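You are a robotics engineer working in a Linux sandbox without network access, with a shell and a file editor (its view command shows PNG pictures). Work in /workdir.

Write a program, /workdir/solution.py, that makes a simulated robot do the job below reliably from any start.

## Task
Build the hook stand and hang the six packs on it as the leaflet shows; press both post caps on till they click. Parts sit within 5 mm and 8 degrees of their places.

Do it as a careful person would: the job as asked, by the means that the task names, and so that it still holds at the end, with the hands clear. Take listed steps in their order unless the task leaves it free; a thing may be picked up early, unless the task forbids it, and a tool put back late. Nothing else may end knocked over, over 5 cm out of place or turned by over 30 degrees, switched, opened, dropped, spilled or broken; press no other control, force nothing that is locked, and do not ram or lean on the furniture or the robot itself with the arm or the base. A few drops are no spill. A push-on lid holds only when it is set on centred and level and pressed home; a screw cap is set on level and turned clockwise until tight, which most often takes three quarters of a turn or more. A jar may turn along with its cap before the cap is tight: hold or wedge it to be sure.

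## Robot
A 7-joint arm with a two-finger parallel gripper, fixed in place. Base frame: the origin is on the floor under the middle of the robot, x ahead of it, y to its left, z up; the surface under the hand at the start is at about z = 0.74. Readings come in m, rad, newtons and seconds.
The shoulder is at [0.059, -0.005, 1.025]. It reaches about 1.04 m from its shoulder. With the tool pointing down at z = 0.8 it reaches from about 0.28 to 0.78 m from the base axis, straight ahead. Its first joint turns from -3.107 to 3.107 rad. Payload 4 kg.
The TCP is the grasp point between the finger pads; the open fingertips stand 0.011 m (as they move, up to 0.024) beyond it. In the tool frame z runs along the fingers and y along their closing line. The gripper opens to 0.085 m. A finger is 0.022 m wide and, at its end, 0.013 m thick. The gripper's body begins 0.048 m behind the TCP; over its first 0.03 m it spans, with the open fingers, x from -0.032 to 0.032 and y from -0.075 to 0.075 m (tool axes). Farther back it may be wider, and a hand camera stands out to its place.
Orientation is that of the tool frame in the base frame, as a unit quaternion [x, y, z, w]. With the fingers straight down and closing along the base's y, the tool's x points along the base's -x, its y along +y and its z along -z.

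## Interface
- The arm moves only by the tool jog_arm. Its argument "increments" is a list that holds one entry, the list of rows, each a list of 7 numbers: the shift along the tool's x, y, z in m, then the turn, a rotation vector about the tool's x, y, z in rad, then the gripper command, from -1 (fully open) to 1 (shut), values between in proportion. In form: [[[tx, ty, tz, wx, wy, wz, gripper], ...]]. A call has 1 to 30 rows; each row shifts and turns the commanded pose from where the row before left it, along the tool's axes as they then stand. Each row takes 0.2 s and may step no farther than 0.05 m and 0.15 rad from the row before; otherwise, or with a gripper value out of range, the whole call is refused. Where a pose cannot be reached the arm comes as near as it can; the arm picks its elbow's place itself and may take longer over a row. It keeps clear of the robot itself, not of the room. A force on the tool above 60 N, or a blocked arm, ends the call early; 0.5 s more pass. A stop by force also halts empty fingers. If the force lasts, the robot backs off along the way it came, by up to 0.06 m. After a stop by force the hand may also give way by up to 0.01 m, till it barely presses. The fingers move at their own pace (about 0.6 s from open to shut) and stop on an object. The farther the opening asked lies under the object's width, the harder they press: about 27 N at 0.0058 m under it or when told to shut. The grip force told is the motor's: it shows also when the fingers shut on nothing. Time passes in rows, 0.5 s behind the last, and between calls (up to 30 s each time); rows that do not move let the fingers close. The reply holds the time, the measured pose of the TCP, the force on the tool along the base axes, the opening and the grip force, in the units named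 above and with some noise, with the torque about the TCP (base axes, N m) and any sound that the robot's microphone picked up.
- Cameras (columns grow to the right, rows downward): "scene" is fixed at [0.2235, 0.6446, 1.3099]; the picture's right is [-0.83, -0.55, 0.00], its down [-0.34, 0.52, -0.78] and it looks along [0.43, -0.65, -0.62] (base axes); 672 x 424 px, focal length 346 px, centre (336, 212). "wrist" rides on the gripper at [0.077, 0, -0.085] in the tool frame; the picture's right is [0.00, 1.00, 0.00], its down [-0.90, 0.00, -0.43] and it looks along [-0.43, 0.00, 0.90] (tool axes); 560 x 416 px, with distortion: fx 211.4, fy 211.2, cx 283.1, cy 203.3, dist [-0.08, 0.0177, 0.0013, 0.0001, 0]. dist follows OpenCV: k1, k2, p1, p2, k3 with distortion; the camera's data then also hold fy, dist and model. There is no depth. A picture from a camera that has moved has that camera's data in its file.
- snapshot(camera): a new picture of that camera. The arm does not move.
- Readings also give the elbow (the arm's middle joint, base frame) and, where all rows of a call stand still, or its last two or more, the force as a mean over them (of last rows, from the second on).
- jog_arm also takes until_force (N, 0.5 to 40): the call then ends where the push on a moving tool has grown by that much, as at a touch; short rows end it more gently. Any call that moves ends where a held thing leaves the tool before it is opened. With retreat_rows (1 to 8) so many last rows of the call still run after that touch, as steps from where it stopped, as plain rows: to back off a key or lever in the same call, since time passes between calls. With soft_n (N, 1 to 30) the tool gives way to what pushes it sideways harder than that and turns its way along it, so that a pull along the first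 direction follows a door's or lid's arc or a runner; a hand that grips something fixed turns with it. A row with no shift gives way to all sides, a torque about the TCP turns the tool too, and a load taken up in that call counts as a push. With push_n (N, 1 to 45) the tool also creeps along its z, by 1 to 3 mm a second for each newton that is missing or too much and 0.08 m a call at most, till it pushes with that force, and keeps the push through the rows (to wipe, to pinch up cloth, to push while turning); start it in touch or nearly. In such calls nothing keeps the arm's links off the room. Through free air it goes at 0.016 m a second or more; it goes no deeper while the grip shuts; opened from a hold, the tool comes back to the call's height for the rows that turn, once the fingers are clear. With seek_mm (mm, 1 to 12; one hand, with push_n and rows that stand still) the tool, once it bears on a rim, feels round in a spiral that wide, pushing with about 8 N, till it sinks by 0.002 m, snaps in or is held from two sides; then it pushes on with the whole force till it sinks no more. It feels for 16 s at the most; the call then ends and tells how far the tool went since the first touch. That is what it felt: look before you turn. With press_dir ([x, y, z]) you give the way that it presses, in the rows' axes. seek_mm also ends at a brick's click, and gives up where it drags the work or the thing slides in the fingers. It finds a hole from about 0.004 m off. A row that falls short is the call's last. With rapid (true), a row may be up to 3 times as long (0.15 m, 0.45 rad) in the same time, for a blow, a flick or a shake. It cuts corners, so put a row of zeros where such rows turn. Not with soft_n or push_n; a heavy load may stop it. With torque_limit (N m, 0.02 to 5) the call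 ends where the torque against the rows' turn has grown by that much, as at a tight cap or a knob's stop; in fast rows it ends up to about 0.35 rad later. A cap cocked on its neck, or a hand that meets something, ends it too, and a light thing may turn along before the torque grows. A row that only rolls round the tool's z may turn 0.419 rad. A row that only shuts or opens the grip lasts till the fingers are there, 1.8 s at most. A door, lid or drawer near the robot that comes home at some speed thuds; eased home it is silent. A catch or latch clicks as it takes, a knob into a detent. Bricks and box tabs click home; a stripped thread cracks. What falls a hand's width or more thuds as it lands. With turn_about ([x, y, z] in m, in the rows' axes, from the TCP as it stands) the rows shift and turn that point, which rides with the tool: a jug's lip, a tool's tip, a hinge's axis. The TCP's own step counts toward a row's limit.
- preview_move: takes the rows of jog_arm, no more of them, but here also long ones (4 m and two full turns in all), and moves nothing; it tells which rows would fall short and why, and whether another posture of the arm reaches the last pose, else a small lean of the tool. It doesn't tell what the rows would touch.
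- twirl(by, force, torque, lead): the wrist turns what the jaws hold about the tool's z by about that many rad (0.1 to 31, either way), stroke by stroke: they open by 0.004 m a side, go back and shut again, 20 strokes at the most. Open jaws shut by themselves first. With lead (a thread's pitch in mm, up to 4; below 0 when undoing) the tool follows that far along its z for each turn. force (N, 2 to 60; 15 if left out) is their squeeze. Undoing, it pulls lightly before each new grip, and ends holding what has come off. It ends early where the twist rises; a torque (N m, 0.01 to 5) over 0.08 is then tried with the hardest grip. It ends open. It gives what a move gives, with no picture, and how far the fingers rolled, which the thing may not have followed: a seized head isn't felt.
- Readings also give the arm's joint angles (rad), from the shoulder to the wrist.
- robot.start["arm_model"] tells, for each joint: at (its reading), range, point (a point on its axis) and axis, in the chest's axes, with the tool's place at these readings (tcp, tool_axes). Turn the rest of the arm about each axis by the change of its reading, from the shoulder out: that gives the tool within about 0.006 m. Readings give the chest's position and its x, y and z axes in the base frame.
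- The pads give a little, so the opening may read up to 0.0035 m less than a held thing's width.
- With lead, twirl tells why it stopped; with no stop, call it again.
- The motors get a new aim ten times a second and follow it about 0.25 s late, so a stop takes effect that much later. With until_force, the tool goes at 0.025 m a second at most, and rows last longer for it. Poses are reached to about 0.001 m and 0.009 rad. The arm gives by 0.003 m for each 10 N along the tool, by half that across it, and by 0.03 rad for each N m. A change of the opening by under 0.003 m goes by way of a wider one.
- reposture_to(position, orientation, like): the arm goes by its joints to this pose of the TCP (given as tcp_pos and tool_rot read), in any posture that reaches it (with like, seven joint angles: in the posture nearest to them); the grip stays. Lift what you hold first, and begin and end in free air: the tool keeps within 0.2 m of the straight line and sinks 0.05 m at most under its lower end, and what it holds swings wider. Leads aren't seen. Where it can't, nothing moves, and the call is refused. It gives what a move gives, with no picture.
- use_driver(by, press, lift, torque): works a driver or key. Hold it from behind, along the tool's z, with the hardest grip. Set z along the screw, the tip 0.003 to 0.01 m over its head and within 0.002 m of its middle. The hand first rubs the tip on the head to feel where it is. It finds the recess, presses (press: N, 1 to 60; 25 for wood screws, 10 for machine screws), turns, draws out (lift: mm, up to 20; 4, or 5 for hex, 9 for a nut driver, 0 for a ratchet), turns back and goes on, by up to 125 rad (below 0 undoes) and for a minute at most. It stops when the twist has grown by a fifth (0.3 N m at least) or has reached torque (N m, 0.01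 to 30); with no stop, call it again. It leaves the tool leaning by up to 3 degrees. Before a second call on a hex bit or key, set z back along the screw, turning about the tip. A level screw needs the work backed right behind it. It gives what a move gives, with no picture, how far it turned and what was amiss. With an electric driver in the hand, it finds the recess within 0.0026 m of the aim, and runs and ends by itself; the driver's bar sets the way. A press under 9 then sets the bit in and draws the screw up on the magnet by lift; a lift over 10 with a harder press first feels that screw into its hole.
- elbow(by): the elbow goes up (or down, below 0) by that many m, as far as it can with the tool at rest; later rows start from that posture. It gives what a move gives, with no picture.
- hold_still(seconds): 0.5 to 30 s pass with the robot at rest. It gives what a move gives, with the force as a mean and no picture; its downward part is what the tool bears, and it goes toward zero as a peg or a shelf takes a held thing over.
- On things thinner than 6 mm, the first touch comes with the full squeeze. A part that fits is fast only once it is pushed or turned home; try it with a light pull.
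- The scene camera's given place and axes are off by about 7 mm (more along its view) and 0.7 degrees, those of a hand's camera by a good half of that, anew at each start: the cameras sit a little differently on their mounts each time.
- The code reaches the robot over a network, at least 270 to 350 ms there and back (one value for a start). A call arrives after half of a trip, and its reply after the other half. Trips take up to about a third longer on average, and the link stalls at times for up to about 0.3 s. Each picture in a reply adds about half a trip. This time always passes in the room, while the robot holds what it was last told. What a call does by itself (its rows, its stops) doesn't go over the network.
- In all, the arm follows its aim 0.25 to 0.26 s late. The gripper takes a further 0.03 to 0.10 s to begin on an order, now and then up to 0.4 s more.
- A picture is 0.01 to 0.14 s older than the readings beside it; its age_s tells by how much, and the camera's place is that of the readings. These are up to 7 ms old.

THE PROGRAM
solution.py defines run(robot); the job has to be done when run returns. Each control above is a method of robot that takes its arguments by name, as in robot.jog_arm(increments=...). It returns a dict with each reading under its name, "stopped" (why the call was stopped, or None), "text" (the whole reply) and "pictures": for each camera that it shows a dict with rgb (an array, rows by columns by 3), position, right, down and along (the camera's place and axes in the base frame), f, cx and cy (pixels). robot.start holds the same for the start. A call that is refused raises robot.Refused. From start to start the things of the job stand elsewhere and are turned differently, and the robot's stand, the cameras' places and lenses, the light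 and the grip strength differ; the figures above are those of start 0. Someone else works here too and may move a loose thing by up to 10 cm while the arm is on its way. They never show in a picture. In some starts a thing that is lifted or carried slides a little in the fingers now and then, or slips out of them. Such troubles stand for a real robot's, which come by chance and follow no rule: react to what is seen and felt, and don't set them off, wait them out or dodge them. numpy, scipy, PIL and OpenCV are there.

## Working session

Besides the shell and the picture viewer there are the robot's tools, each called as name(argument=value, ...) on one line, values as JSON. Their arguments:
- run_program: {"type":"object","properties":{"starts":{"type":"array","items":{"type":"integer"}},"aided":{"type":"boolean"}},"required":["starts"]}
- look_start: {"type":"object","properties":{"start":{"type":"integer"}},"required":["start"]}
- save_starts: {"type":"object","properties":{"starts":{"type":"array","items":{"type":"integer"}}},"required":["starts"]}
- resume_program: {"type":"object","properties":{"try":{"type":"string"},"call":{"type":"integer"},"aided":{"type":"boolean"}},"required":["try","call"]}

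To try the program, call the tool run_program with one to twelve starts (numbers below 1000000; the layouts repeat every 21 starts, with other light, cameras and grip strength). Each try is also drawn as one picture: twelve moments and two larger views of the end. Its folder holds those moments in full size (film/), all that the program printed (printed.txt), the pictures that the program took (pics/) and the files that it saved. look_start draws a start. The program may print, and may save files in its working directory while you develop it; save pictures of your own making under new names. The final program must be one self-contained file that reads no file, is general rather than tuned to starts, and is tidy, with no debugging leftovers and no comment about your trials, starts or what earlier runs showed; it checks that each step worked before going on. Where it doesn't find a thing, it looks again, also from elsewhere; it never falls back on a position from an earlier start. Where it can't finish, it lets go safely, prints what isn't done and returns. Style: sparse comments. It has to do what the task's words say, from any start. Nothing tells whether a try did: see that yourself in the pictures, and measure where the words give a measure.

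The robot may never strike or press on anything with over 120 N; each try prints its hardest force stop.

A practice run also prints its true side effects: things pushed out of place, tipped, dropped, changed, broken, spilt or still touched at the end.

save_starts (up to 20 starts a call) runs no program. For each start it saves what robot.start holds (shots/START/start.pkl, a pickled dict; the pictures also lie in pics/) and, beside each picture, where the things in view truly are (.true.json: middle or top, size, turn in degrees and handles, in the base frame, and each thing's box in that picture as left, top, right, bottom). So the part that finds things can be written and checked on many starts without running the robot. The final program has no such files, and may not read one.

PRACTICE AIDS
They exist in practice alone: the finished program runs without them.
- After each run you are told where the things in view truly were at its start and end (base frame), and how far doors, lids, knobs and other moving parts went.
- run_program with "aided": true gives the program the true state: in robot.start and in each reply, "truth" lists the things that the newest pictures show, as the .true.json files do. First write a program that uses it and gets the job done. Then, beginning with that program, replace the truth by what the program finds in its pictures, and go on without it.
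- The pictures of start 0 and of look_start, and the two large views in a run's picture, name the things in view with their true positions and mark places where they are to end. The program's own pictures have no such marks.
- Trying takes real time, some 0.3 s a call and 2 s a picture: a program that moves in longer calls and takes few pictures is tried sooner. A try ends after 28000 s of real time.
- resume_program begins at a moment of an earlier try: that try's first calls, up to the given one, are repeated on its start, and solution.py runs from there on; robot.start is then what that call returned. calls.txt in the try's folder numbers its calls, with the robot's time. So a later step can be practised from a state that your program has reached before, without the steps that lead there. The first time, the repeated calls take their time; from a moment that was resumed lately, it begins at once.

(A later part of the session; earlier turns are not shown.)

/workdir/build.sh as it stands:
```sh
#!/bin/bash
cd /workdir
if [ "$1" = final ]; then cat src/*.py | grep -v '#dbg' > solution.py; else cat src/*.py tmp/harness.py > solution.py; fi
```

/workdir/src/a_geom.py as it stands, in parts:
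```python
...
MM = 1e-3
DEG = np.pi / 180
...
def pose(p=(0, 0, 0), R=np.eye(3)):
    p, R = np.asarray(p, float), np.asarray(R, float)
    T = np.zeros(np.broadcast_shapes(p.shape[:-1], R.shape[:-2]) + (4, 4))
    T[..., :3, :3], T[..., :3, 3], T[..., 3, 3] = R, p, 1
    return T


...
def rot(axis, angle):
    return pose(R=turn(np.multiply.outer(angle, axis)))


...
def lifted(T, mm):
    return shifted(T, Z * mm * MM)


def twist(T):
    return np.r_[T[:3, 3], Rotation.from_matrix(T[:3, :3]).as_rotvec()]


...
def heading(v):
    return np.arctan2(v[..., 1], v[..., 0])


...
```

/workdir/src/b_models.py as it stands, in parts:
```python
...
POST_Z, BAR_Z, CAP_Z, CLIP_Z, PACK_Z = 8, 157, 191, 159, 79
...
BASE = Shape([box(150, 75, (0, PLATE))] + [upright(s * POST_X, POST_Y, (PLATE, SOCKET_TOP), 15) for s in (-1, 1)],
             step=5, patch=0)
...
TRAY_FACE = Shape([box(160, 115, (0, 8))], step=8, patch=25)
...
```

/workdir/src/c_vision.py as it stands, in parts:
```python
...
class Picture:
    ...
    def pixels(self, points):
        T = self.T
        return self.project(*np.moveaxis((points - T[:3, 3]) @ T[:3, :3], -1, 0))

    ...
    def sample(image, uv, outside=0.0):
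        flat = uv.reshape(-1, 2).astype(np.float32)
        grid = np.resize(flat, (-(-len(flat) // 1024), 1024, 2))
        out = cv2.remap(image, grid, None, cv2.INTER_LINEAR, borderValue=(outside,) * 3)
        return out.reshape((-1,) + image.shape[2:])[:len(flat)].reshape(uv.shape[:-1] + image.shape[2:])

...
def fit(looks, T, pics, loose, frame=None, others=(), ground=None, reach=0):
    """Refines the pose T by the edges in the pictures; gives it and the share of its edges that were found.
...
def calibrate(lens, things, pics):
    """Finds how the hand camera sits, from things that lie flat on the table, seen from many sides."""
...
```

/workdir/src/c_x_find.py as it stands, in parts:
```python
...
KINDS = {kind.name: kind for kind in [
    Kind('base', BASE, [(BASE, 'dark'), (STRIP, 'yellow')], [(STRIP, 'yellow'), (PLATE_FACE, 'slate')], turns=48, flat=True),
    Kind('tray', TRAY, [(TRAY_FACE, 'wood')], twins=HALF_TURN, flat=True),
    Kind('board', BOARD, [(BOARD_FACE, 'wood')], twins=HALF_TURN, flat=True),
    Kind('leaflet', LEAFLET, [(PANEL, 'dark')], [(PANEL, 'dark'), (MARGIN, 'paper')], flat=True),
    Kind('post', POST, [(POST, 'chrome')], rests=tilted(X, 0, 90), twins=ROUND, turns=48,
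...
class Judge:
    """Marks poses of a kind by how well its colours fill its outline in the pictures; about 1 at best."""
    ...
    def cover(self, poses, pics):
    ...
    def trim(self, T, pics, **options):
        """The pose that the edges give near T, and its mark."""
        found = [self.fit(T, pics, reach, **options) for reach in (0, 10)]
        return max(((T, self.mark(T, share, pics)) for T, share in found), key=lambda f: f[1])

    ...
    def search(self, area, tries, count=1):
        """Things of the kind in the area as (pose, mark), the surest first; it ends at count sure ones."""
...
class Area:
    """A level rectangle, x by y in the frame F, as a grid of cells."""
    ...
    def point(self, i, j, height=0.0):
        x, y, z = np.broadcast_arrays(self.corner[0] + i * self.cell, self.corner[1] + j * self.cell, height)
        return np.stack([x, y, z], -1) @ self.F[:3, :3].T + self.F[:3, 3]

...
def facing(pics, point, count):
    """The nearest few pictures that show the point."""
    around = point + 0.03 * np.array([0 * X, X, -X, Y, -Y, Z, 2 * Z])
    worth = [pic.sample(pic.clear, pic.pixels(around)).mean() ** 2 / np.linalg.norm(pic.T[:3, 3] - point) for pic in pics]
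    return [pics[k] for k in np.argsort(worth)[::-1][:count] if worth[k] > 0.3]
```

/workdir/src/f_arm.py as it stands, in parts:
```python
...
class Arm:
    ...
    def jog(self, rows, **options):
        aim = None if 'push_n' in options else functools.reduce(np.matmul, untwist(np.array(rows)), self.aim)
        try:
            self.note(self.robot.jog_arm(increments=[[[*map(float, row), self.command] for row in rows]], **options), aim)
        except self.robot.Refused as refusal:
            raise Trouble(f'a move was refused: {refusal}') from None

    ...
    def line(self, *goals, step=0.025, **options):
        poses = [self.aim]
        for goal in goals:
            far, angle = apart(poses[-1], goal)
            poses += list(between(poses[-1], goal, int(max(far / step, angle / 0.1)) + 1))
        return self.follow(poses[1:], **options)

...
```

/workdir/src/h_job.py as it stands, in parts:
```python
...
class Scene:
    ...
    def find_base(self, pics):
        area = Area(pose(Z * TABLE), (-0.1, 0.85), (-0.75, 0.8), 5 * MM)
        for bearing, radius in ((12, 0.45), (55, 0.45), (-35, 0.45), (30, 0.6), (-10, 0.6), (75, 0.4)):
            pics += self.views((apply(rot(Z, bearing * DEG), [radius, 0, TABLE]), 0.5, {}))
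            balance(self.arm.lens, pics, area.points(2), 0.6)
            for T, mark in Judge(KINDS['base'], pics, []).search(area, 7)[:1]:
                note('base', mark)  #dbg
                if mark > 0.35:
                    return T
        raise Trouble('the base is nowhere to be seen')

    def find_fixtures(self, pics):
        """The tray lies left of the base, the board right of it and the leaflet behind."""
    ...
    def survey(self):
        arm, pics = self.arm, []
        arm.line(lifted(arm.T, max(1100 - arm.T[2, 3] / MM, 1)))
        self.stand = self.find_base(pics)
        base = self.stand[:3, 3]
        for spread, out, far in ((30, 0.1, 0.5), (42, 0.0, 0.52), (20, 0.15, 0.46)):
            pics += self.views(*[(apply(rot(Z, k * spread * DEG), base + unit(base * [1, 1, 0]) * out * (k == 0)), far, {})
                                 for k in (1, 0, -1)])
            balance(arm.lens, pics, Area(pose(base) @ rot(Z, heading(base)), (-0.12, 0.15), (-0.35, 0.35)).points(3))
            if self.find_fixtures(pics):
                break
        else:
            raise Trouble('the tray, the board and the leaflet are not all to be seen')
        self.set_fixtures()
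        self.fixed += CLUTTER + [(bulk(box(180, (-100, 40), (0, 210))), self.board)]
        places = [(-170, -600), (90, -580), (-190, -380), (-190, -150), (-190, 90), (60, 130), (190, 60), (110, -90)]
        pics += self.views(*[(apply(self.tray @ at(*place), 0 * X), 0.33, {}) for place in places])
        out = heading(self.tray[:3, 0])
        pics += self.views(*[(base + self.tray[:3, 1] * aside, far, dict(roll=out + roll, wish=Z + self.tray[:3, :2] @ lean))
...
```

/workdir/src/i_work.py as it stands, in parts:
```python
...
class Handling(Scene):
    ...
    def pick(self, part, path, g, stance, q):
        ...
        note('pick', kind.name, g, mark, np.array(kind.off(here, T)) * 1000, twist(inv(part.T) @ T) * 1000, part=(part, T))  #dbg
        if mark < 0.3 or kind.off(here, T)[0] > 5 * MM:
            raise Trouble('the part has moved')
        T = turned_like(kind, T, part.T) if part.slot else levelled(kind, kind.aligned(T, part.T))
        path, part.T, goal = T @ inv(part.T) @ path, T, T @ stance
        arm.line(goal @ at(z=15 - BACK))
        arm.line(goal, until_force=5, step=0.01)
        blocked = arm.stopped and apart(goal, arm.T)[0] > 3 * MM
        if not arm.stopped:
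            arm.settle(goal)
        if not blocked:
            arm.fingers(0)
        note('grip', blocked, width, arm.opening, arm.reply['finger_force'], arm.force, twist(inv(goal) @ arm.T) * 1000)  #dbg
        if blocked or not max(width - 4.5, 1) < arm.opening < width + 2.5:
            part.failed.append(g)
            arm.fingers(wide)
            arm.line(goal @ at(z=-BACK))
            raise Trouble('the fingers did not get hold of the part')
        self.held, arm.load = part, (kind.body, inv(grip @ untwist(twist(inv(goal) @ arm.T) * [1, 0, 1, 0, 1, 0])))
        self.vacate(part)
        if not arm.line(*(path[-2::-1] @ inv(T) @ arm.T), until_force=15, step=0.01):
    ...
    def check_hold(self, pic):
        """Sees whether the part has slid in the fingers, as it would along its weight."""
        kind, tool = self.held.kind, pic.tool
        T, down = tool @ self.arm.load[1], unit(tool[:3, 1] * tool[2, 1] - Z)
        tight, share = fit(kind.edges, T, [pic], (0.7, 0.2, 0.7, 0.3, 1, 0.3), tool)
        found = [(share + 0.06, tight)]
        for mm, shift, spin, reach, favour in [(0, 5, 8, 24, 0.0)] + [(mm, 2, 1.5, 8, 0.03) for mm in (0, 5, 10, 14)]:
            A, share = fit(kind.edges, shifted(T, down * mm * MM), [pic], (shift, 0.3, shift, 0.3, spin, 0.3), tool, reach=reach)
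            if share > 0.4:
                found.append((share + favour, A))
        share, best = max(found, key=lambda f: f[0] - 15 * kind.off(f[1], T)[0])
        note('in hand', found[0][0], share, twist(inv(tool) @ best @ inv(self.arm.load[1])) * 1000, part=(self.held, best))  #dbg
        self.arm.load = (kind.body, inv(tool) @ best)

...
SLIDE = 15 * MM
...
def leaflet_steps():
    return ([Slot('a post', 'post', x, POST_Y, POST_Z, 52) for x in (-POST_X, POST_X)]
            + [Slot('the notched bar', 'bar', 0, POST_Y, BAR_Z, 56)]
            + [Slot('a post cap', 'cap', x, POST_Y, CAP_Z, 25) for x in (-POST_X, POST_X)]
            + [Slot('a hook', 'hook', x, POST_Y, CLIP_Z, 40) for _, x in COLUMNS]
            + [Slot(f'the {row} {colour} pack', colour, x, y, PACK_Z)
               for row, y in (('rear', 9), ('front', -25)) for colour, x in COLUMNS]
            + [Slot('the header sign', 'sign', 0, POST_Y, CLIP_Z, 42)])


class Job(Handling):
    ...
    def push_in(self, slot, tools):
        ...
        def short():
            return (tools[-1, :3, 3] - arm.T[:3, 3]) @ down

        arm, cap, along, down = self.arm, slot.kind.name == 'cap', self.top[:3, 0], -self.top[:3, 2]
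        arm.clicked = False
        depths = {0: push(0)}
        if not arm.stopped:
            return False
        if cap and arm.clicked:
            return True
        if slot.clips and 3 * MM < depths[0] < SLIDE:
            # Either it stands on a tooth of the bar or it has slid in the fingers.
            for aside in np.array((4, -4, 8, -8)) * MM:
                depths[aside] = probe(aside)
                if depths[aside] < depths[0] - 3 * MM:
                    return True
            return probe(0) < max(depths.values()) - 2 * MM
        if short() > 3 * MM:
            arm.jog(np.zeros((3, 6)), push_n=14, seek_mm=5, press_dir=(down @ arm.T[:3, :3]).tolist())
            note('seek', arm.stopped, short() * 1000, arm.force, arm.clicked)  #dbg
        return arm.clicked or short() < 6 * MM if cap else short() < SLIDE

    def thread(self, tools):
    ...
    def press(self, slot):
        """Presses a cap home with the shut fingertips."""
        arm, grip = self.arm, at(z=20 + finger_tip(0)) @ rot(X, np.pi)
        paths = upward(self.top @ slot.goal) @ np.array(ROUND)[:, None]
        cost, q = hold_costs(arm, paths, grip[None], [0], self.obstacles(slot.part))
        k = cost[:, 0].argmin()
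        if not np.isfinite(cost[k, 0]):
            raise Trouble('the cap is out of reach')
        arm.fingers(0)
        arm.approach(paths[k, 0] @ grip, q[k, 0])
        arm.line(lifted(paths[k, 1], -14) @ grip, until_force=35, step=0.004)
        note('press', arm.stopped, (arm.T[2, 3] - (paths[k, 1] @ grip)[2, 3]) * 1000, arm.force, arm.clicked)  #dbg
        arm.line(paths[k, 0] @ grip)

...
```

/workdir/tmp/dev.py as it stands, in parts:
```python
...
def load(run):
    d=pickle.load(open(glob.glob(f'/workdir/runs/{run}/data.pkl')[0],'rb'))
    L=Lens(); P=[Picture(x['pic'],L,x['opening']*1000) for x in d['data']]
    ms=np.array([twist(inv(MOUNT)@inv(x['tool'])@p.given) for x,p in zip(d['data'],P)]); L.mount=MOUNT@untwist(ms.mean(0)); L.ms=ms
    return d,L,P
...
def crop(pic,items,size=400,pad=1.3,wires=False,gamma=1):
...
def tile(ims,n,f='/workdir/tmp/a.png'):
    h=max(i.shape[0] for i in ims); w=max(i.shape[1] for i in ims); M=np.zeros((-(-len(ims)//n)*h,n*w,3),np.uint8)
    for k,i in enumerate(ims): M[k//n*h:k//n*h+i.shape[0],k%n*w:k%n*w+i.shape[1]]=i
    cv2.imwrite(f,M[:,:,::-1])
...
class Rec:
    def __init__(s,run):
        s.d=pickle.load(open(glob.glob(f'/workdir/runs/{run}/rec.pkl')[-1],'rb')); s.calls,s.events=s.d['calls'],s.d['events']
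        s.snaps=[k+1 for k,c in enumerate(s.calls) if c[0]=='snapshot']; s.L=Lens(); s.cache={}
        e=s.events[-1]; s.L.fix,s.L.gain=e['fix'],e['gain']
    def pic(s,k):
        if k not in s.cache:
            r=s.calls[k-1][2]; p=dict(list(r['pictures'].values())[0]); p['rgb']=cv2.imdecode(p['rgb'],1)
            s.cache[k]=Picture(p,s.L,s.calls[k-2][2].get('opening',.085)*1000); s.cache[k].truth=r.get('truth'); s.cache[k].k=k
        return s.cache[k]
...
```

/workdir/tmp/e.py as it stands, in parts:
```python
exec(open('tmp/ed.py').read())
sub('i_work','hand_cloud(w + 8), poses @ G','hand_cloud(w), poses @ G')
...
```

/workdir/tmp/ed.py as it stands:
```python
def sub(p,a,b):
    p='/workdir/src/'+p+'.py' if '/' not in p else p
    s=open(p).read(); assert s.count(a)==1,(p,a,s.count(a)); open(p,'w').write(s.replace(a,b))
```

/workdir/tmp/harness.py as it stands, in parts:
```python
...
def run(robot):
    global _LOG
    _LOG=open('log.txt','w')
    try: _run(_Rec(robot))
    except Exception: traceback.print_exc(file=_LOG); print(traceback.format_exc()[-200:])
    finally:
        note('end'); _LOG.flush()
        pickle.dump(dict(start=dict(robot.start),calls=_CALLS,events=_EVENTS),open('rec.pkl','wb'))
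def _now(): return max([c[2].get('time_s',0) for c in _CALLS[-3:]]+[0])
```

View /workdir/tmp/a.png

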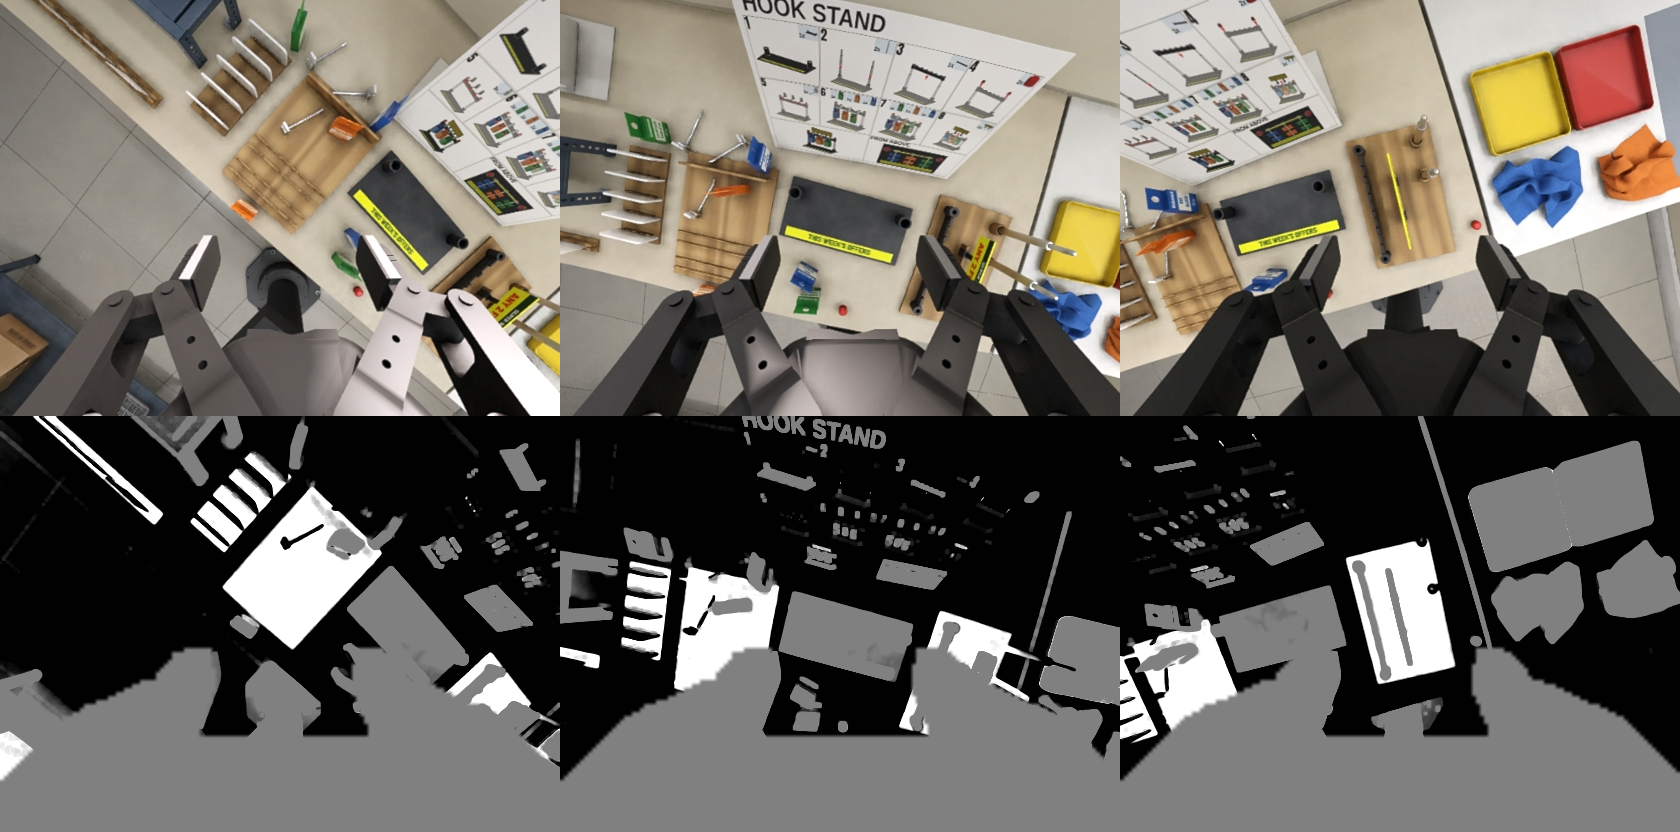

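```bash
cd /workdir && export OMP_NUM_THREADS=1 OPENBLAS_NUM_THREADS=1 && sed -n 135,330p src/c_vision.py && cat > tmp/t53.py <<'E'
exec(open('tmp/dev.py').read())
R=Rec('014_start116')
P=[R.pic(k) for k in R.snaps]
e=R.events[-1]; S=e['stand']; base=S[:3,3]
radial = pose(base) @ rot(Z, heading(base))
for n in (4,7,11):
  J=Judge(KINDS['tray'], P[:n], [(BASE,S)])
  for k in range(2):
    f=J.search(Area(radial, (-0.25, 0.35), (0.15, 0.45), 8 * MM), 2)
    T,m=f[0]; print(n,T[:3,3],heading(T[:3,0])/DEG,m,J.cover(T[None],facing(J.pics,T[:3,3],5)),J.fit(T,facing(J.pics,T[:3,3],5))[1])
tile([crop(p,[(TRAY_FACE,T,'wood')],400) for p in facing(P,T[:3,3],4)],4)
E
python3 tmp/t53.py
```

```text
            h, w = self.raw.shape[:2]
            uv = np.mgrid[:h // 4, :w // 4][::-1].reshape(2, -1).T * 4 + 1.5
            eye = MOUNT @ self.lens.fix
            free = ~bulk(*hand_shape(key).solids[:12]).blocks(eye[:3, 3], apply(eye, self.rays(uv)), 2.5 * MM)
            self.lens.hidden[key] = cv2.resize(free.reshape(h // 4, w // 4).astype(np.float32), (w, h))
        return self.lens.hidden[key]

    def in_frame(self, uv, border=3):
        h, w = self.raw.shape[:2]
        return (uv[..., 0] > border) & (uv[..., 0] < w - 1 - border) & (uv[..., 1] > border) & (uv[..., 1] < h - 1 - border)

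    def hides(self, points, others=()):
        eye = self.T[:3, 3]
        hidden = self.sample(self.clear, self.pixels(points)) < 0.999 if len(points) else np.zeros(0, bool)
        if hidden.any():
            back = inv(self.tool)
            hidden[hidden] = hand_shape(self.opening).blocks(apply(back, eye + 0.01 * self.T[:3, 2]), apply(back, points[hidden]), 1 * MM, 0)
        rays = unit(points - eye)
        for shape, T in others:
            to = apply(T, shape.centre) - eye
            near = to @ to - (rays @ to) ** 2 < (shape.radius + 2 * MM) ** 2
            if near.any():
                back = inv(T)
                hidden[near] |= shape.blocks(apply(back, eye), apply(back, points[near]), 1 * MM, 3 * MM)
        return hidden


# ---------------------------------------------------------------- fitting shapes to pictures

def edge_profiles(shape, colour, T, pic, steps, others):
    """The shape's visible edge points, how each shifts across its edge in the picture as it moves, and
    how strong an edge the picture has at the given pixel offsets from it."""
    colour = colour if colour in CONTRAST else None
    eye = apply(inv(T), pic.T[:3, 3])
    sight = shape.edge - eye
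    front_a, front_b = (shape.side_a * sight).sum(1) < 0, (shape.side_b * sight).sum(1) < 0
    rim = (front_a != front_b) & ~shape.mark
    crease = front_a & front_b & shape.sharp & ~shape.mark & (colour is None)
    keep = np.nonzero(rim | crease | shape.mark & ((shape.side_a * unit(sight)).sum(1) < -0.2))[0]
    keep = keep[pic.in_frame(pic.pixels(apply(T, shape.edge[keep])))]
    across = np.cross(unit(sight[keep]), shape.along[keep])
    wide = np.linalg.norm(across, axis=1) > 0.25
    keep, across = keep[wide], unit(across[wide])
    out = np.where(shape.mark[keep, None], shape.side_b[keep], shape.side_a[keep] + shape.side_b[keep])
    across *= np.sign((across * out).sum(1))[:, None]
    local = shape.edge[keep]
    seen = ~shape.blocks(eye, local, -0.1 * MM) & ~pic.hides(apply(T, local), others)
    if colour:
        seen &= shape.mark[keep] | ~shape.blocks(eye, local + across * 1.5 * MM, short=-1)
    points, keep, across = apply(T, local[seen]), keep[seen], across[seen] @ T[:3, :3].T
    if not len(points):
        return points, points, np.zeros((0, len(steps)), np.float32)
    uv = pic.pixels(points)
    slope = np.stack([pic.pixels(points + d * 1e-5) - uv for d in np.eye(3)], -1) / 1e-5
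    tangent = unit(np.einsum('nij,nj->ni', slope, shape.along[keep] @ T[:3, :3].T))
    normal = tangent[:, ::-1] * [1, -1]
    normal *= np.sign(np.einsum('ni,nij,nj->n', normal, slope, across))[:, None]
    spots = uv[:, None] + steps[:, None] * normal[:, None]
    profile = sum(pic.sample(pic.contrast(colour), spots + side * tangent[:, None]) for side in (-1, 0, 1)) / 3
    rise = ndimage.gaussian_filter1d(profile, 1.2, axis=1, order=1, mode='nearest') * 2
    response = np.maximum(-rise, 0) if colour else np.sqrt((rise ** 2).mean(2))
    return points, np.einsum('ni,nij->nj', normal, slope), response * pic.in_frame(spots, 2)


def pixel_steps(span):
    return np.arange(-np.ceil(span) - 2, np.ceil(span) + 2.1, 0.5, dtype=np.float32)


def edge_matches(shape, colour, T, pic, span, others=()):
    """Like edge_profiles, but gives the offset and the firmness of the best edge within span pixels."""
    steps = pixel_steps(span)
    points, slope, response = edge_profiles(shape, colour, T, pic, steps, others)
    before, here, after, steps = response[:, :-2], response[:, 1:-1], response[:, 2:], steps[1:-1]
    peak = (here >= before) & (here > after) & (np.abs(steps) <= span)
    merit = (peak * here) ** (1.0 if colour in CONTRAST else 0.5) * np.exp(-(steps / span) ** 2)
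    i, k = np.arange(len(points)), merit.argmax(1)
    a, b, c = before[i, k], here[i, k], after[i, k]
    offset = steps[k] + 0.25 * np.clip((a - c) / np.minimum(a - 2 * b + c, -1e-6), -1, 1)
    return points, slope, offset, soft(b, 4, 5) * (merit[i, k] > 0)


def motion_rows(points, slope, T):
    g, p = slope @ T[:3, :3], apply(inv(T), points)
    return np.c_[g, np.cross(p, g)]


def robust_step(J, offset, weight, span, stiffness, pull, stops=None):
    """The motion that best explains the offsets; stops are rows and gaps that may not fall below zero."""
    x, scale, pressed = np.zeros(J.shape[1]), span, False
    rows, gaps = stops or (np.zeros((0, len(x))), np.zeros(0))
    for _ in range(5):
        w = weight / (1 + ((offset - J @ x) / scale) ** 2) ** 2
        pressed = pressed | (gaps + rows @ x < -0.3 * MM)
        firm = rows.T * pressed * 3e8 / max(pressed.sum(), 1)
        x = np.linalg.solve((J.T * w) @ J + firm @ rows + np.diag(stiffness), (J.T * w) @ offset - firm @ gaps + pull)
        scale = max(scale * 0.7, 0.7)
    return x


def best_overlay(J, response, steps, sigma, stops):
    """The motion, of about sigma at most, that lays the edge points best on the picture's edges."""
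    merit = (response / (response + 5)).astype(np.float32)
    first = np.arange(len(J))[:, None] * len(steps)
    J, rows, gaps = (J * sigma * 2).astype(np.float32), stops[0] * sigma, stops[1][:, None]
    found = []
    for _ in range(3):
        mean, spread = np.zeros(6), np.eye(6)
        for blur in np.geomspace(steps[-1] / 3, 0.5, 9):
            eased = cv2.GaussianBlur(cv2.dilate(merit, np.ones((1, 2 * int(blur) + 1))), (0, 1), 1.5 * blur)
            x = RANDOM.multivariate_normal(mean, spread, 200, method='cholesky').T
            k = np.clip(J @ x.astype(np.float32) + len(steps) / 2, 0, len(steps) - 1).astype(np.intp)
            score = eased.take(first + k).mean(0) - 0.004 * (x ** 2).sum(0) - 25 * np.maximum(-gaps - rows @ x, 0).max(0, initial=0)
            best = x[:, np.argsort(-score)[:20]]
            mean, spread = best.mean(1), 0.85 * np.cov(best) + 0.2 * spread
        found.append((score.max(), mean * sigma))
    return max(found, key=lambda f: f[0])[1]


def fit(looks, T, pics, loose, frame=None, others=(), ground=None, reach=0):
    """Refines the pose T by the edges in the pictures; gives it and the share of its edges that were found.

    loose says in mm and degrees, along the axes of frame, how far the pose may well be off. With reach, a search
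    over that many pixels comes first. ground gives the points of a pose that may not sink and their room below.
    """
    T, frame = (untwist(twist(A)) for A in (T, T if frame is None else frame))
    start, count = T, 0
    rel, sigma = inv(T) @ frame, np.array(loose) * np.repeat([MM, DEG], 3)
    for k, span in enumerate([reach] * bool(reach) + [3, 2, 2]):
        F, wide = T @ rel, reach and k == 0
        found = [edge_profiles(shape, colour, T, pic, pixel_steps(span), others) if wide else
                 edge_matches(shape, colour, T, pic, span, others) for shape, colour in looks for pic in pics]
        if sum(len(f[0]) for f in found) < 8:
            return start, 0.0
        points, slope, *seen = (np.concatenate(f) for f in zip(*found))
        feet, gaps = ground(T) if ground else (np.zeros((0, 3)), np.zeros(0))
        J, stops = motion_rows(points, slope, F), (motion_rows(feet, np.tile(Z, (len(feet), 1)), F), gaps)
        if wide:
            some = slice(None, None, len(J) // 500 + 1)
            x = best_overlay(J[some], seen[0][some], pixel_steps(span), sigma, stops)
        else:
            x = robust_step(J, *seen, span * 0.6, 6 / sigma ** 2, 6 / sigma ** 2 * twist(inv(F) @ frame), stops)
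        T, count = F @ untwist(x) @ inv(rel), max(count, len(J))
    slack = np.maximum(1, 0.6 * MM * np.linalg.norm(slope, axis=1))
    return T, float(seen[1] @ np.exp(-((seen[0] - J @ x) / slack) ** 2)) / count


def calibrate(lens, things, pics):
    """Finds how the hand camera sits, from things that lie flat on the table, seen from many sides."""
    poses = [T for _, T in things]
    for span in (8, 6, 4, 3, 2, 2, 2):
        blocks, offsets, weights = [], [], []
        for k, (looks, _) in enumerate(things):
            for (shape, colour), pic in itertools.product(looks, pics):
                points, slope, offset, firmness = edge_matches(shape, colour, poses[k], pic, span)
                J = np.zeros((len(points), 6 + 6 * len(things)))
                J[:, :6] = -motion_rows(points, slope, pic.T)
                J[:, 6 + 6 * k:12 + 6 * k] = motion_rows(points, slope, poses[k])
                blocks.append(J), offsets.append(offset), weights.append(firmness)
        stiff = 6 / np.r_[[3 * MM] * 3, [0.4 * DEG] * 3, [1, 1, 0.5 * MM, 0.1 * DEG, 0.1 * DEG, 1] * len(things)] ** 2
        error = np.concatenate([twist(inv(lens.fix))] + [
            twist(inv(T) @ pose([*T[:2, 3], TABLE]) @ rot(Z, heading(T[:3, 0]))) for T in poses])
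        x = robust_step(*map(np.concatenate, (blocks, offsets, weights)), span * 0.6, stiff, stiff * error)
        lens.fix = lens.fix @ untwist(x[:6])
        poses = [T @ untwist(d) for T, d in zip(poses, x[6:].reshape(-1, 6))]
    lens.hidden.clear()
    return poses


def balance(lens, pics, points, floor=0.0):
    """Sets the camera's colour gains so that the bench at the points comes out in its usual beige.

    floor is the share of the points that may show the darker floor instead.
    """
    rgb = []
    for pic in pics:
        uv = pic.pixels(points)
        seen = pic.in_frame(uv) & (pic.sample(pic.clear, uv) > 0.99)
        rgb.append(pic.sample(cv2.blur(pic.raw.astype(np.float32), (3, 3)), uv)[seen])
    rgb = np.concatenate(rgb) + 1
    hue = np.log(rgb[:, [0, 2]] / rgb[:, [1]])
    plain = (np.abs(hue - [0.1, -0.1]) < 0.25).all(1) & (rgb.max(1) < 250) & (rgb.min(1) > 55)
    if plain.sum() < 50:
        return
    plain &= rgb[:, 1] >= np.quantile(rgb[plain, 1], floor)
    rgb, hue = rgb[plain], hue[plain]
    counts, reds, blues = np.histogram2d(*hue.T, 50, ((-0.15, 0.35), (-0.35, 0.15)))
    counts = ndimage.gaussian_filter(counts, 1.5) * np.exp(-((blues[:-1] + 0.17) / 0.17) ** 2)
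    i, j = np.unravel_index(counts.argmax(), counts.shape)
    bench = np.linalg.norm(hue - [reds[i] + 0.005, blues[j] + 0.005], axis=1) < 0.035
    lens.gain = (np.array([190, 180, 160]) / np.median(rgb[bench], 0)).astype(np.float32)
    Picture.contrast.cache_clear()
    Picture.matches.cache_clear()
4 [0.528 0.423 0.74 ] 179.77100304327732 0.2935791847064011 [0.775] 0.29832539225920257
4 [0.528 0.422 0.74 ] -179.7507705910649 0.2950686806943497 [0.778] 0.2969890061420844
7 [0.533 0.422 0.74 ] 0.3646029320317076 0.2891585362411769 [0.77] 0.31202099736593925
7 [0.534 0.422 0.74 ] 0.3497933780411641 0.3085657277735411 [0.771] 0.311374505342797
11 [0.53  0.421 0.74 ] 0.3408247860388195 0.2891322671121106 [0.804] 0.26656120750860307
11 [0.53  0.421 0.74 ] 0.3344492231036125 0.2882236784264992 [0.803] 0.26674921749465125
```

View /workdir/tmp/a.png

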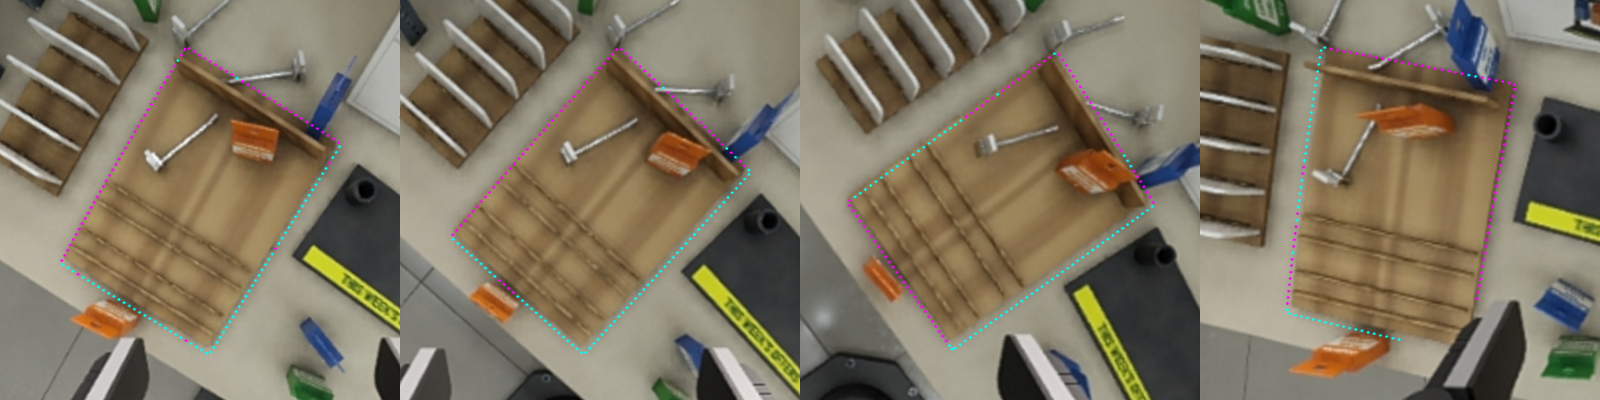

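```bash
cd /workdir && export OMP_NUM_THREADS=1 OPENBLAS_NUM_THREADS=1 && grep -n "TRAY\|BOARD\|RACK\|SHELVES\|NEXT_B\|HOLDERS" src/b_models.py && cat >> tmp/t53.py <<'E'
S2,=calibrate(R.L,[(KINDS['base'].edges,S)],P); print(twist(R.L.fix)*1000,S2[:3,3])
J=Judge(KINDS['tray'], P, [(BASE,S2)]); T,m=J.trim(T,facing(P,T[:3,3],5)); print(T[:3,3],m)
A=Area(T,(-0.2,0.2),(-0.16,0.16),0.001)
ims=[]
for p in facing(P,T[:3,3],3):
    g=A.point(*np.mgrid[:A.size[0],:A.size[1]],0.008); im=p.sample(col(p),p.pixels(g)).copy()
    cv2.rectangle(im,(45,40),(275,360),(255,0,255),1); ims.append(cv2.resize(im,None,fx=1.5,fy=1.5))
tile(ims,3)
E
python3 tmp/t53.py | tail -2
```

```text
148:TRAY_FACE = Shape([box(160, 115, (0, 8))], step=8, patch=25)
149:TRAY = bulk(box(160, 115, (0, 8)), box((127, 133), 106, (8, 48)), *[box((x - 2, x + 2), 110, (8, 12)) for x in (-41, -68, -111, -139)])
150:RACK = bulk(box((-95, 145), (165, 275), (0, 12)), *[box((x - 4, x + 4), (163, 277), (8, 64)) for x in range(-75, 126, 50)])
151:SHELVES = bulk(box((-75, 160), (310, 800), (0, 450)), box((-175, -75), (335, 800), (0, 300)), box((230, 450), (345, 800), (0, 300)))
152:NEXT_BENCH = bulk(box((-220, 700), (-1500, -830), (0, 70)))
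153:BOARD_FACE = Shape([box(160, 100, (0, 8))], step=8, patch=25)
154:HOLDERS = [at(x, -62, 8) for x in (40, 120)]
155:BOARD = bulk(box(160, 100, (0, 8)), box(62, (2, 8), (8, 34)), *[upright(x, 70, (8, 34), 5) for x in (-128, 128)],
[ -1.721   1.187 -11.162   0.453   0.087   1.629] [0.604 0.13  0.74 ]
[0.533 0.428 0.74 ] 0.8616763715545115
```

View /workdir/tmp/a.png

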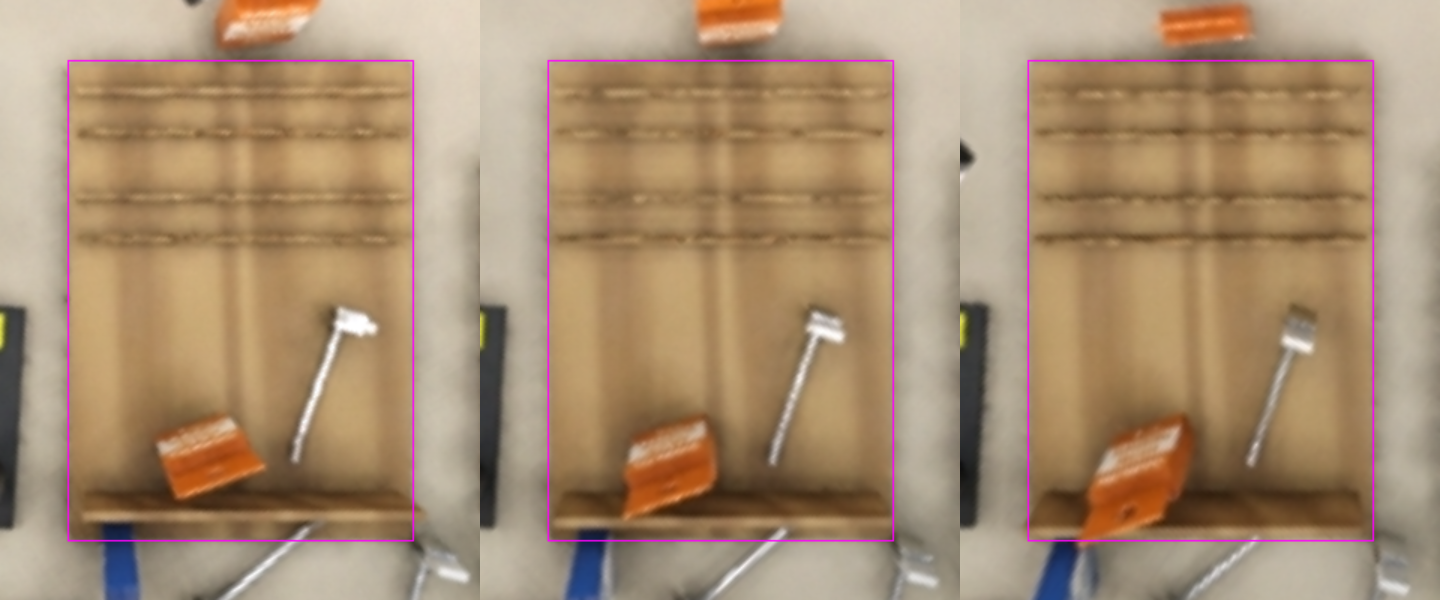

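```bash
cd /workdir && export OMP_NUM_THREADS=1 OPENBLAS_NUM_THREADS=1 && grep -h " base \| fixtures " runs/01[124]_*/log.txt | cut -d' ' -f1,5- | tr '\n' ';' ; cat tmp/ed.py; cat > tmp/e1.py <<'E'
exec(open('tmp/ed.py').read())
sub('h_job',"""            if self.find_fixtures(pics):
                break""","""            self.stand, = calibrate(arm.lens, [(KINDS['base'].edges, self.stand)], pics)
            if self.find_fixtures(pics):
                break""")
sub('c_vision',"np.r_[[3 * MM] * 3, [0.4 * DEG] * 3,","np.r_[3 * MM, 3 * MM, 6 * MM, [0.4 * DEG] * 3,")
sub('i_work',"""        if not arm.stopped:
            return False
        if cap and arm.clicked:
            return True
""","""        if cap and arm.clicked:
            return True
        if depths[0] < -SLIDE / 2:
            return False
""")
sub('i_work',"""        return arm.clicked or short() < 6 * MM if cap else short() < SLIDE
""","""        return cap and arm.clicked or short() < {'cap': 6 * MM, 'post': 2 * SLIDE}.get(slot.kind.name, SLIDE)
""")
sub('i_work',"POST_Y, POST_Z, 52)","POST_Y, POST_Z, 68)")
sub('i_work',"for mm in (0, 5, 10, 14)]","for mm in range(0, 25, 5)]")
sub('i_work',"""        arm.line(lifted(paths[k, 1], -14) @ grip, until_force=35, step=0.004)
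""","""        arm.line(lifted(paths[k, 1], -10) @ grip, until_force=5, step=0.004)
        if arm.stopped:
            arm.jog(np.zeros((8, 6)), push_n=32)
""")
E
python3 tmp/e1.py; grep -n "^POST\|^BASE\|^HOLDERS\|POST_Z" src/b_models.py
```

```text
4 0.75 ;13 0.67 0.69 ;5 0.69 ;14 0.56 0.49 ;4 0.55 ;13 0.52 0.50 ;4 0.74 ;13 0.53 0.40 ;4 0.66 ;13 0.65 0.44 ;4 0.70 ;13 0.52 0.49 ;4 base 0.75 ;13 fixtures 0.62 0.76 ;5 base 0.69 ;14 fixtures 0.55 0.52 ;4 base 0.00 ;7 base 0.00 ;10 base 0.10 ;13 base 0.07 ;16 base 0.07 ;19 base 0.06 ;4 base 0.88 ;13 fixtures 0.80 0.46 ;4 base 0.52 ;13 fixtures 0.52 0.59 ;4 base 0.91 ;13 fixtures 0.64 0.80 ;4 base 0.75 ;13 fixtures 0.52 0.49 ;4 base 0.68 ;13 fixtures 0.67 0.49 ;4 base 0.86 ;13 fixtures 0.73 0.74 ;4 base 0.76 ;13 fixtures 0.64 0.66 ;4 base 0.88 ;13 fixtures 0.83 0.73 ;4 base 0.88 ;13 fixtures 0.69 0.50 ;4 base 0.88 ;13 fixtures 0.89 0.52 ;4 base 0.74 ;13 fixtures 0.52 0.49 ;4 base 0.87 ;13 fixtures 0.63 0.57 ;4 base 0.91 ;13 fixtures 0.71 0.49 ;4 base 0.63 ;4 base 0.73 ;13 fixtures 0.63 0.59 ;4 base 0.89 ;13 fixtures 0.51 0.73 ;4 base 0.86 ;13 fixtures 0.67 0.79 ;4 base 0.95 ;13 fixtures 0.75 0.74 ;4 base 0.72 ;13 fixtures 0.48 0.59 ;def sub(p,a,b):
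    p='/workdir/src/'+p+'.py' if '/' not in p else p
    s=open(p).read(); assert s.count(a)==1,(p,a,s.count(a)); open(p,'w').write(s.replace(a,b))
110:POST_X, POST_Y, PLATE, SOCKET_TOP = 128, 40, 6, 46
111:POST_Z, BAR_Z, CAP_Z, CLIP_Z, PACK_Z = 8, 157, 191, 159, 79
112:POST_LENGTH, SHOULDER = 194, 150
117:BASE = Shape([box(150, 75, (0, PLATE))] + [upright(s * POST_X, POST_Y, (PLATE, SOCKET_TOP), 15) for s in (-1, 1)],
120:POST = Shape([upright(0, 0, (0, SHOULDER), 8), upright(0, 0, (SHOULDER, POST_LENGTH - 5, POST_LENGTH), (5, 5, 3))], step=4)
154:HOLDERS = [at(x, -62, 8) for x in (40, 120)]
```

```bash
cd /workdir && export OMP_NUM_THREADS=1 OPENBLAS_NUM_THREADS=1 && cat > tmp/t54.py <<'E'
exec(open('tmp/dev.py').read())
def note(*a,**k): print(*[np.round(x,2) if isinstance(x,(float,np.ndarray)) else x for x in a],end=' | ')
for run in sys.argv[1:]:
    R=Rec(run); fin=R.L.fix; R.L.fix=np.eye(4); R.L.gain=np.ones(3,np.float32)
    class F: start=R.d['start']; Refused=RuntimeError
    j=Job(F); j.arm.lens=R.L; it=iter(R.snaps); j.arm.line=lambda *a,**k:0
    j.arm.view=lambda *a,**k:R.pic(next(it))
    class Stop(Exception): pass
    def sf(): raise Stop
    j.set_fixtures=sf
    try: j.survey()
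    except (Stop,StopIteration,Trouble) as e: print(run,type(e).__name__,(twist(R.L.fix)*1000).round(1),(twist(fin)*1000).round(1))
E
python3 tmp/t54.py 011_start105 011_start106 011_start109 011_start111 011_start120 & python3 tmp/t54.py 014_start116 014_start117 012_start107 010_start10 010_start15 010_start21 > tmp/o2.txt; wait; cat tmp/o2.txt
```

```text
base 0.75 | fixtures 0.89 0.85 | 011_start105 Stop [ 0.6  0.1 -4.3  0.9  0.1  0.1] [0. 0. 0. 0. 0. 0.]
base 0.68 | fixtures 0.94 0.86 | 011_start106 Stop [ 2.1 -0.3  7.7  1.4  1.9 -2.7] [0. 0. 0. 0. 0. 0.]
base 0.55 | fixtures 0.9 0.93 | 011_start109 Stop [-0.5  0.7 11.3 -1.7  8.3  4.9] [0. 0. 0. 0. 0. 0.]
base 0.74 | fixtures 0.93 0.94 | 011_start111 Stop [ 2.8 -0.7 -7.5  0.2  7.3 -7.1] [0. 0. 0. 0. 0. 0.]
base 0.7 | fixtures 0.94 0.86 | 011_start120 Stop [ 1.   4.8  5.9 -9.4 -5.  -1.8] [  1.3   5.6   6.4 -10.5  -6.2  -2.9]
base 0.63 | fixtures 0.92 0.92 | 014_start116 Stop [ -1.6   1.2 -11.8   0.9  -0.3   1.2] [0. 0. 0. 0. 0. 0.]
base 0.73 | fixtures 0.89 0.89 | 014_start117 Stop [ 2.6  0.4  5.7 -2.8  6.2 -6. ] [  2.   -4.1   5.9 -11.8   6.2  -7.3]
base 0.88 | fixtures 0.89 0.9 | 012_start107 Stop [ 0.3 -0.9  0.1 -1.3  8.3 -6.2] [0. 0. 0. 0. 0. 0.]
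base 0.81 | fixtures 0.82 0.92 | 010_start10 Stop [ 0.3  0.6  2.8 -4.1 -6.8 -0.1] [ 0.9  0.2  2.  -5.  -8.7 -2.4]
base 0.86 | fixtures 0.89 0.87 | 010_start15 Stop [ 2.  -1.5  5.4  6.4  0.4  3.3] [ 2.6 -3.1  5.4  2.5  0.2  4. ]
base 0.82 | fixtures 0.91 0.89 | 010_start21 Stop [-1.6  0.6  5.2 -2.7  1.7 -6. ] [-1.4 -0.   4.2 -4.3  0.6 -7.1]
```

```bash
cd /workdir && cat > tmp/e2.py <<'E'
exec(open('tmp/ed.py').read())
sub('h_job',"if mark > 0.35:\n                    return T","if mark > 0.25:\n                    return T")
sub('/workdir/tmp/harness.py',"""        pickle.dump(dict(start=dict(robot.start),calls=_CALLS,events=_EVENTS),open('rec.pkl','wb'))""",
"""        b=pickle.dumps(dict(start=dict(robot.start),calls=_CALLS,events=_EVENTS))
        for k in range(0,len(b),30000000): open(f'rec{k//30000000}.part','wb').write(b[k:k+30000000])""")
sub('/workdir/tmp/dev.py',"""s.d=pickle.load(open(glob.glob(f'/workdir/runs/{run}/rec.pkl')[-1],'rb'));""","""s.d=pickle.loads(b''.join(open(f,'rb').read() for f in sorted(glob.glob(f'/workdir/runs/{run}/rec*.p[ak]*'))));""")
E
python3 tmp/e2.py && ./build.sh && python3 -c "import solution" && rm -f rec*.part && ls
```

```text
build.sh
data.pkl
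log.txt
pics
runs
shots
solution.py
src
start0
tmp
```

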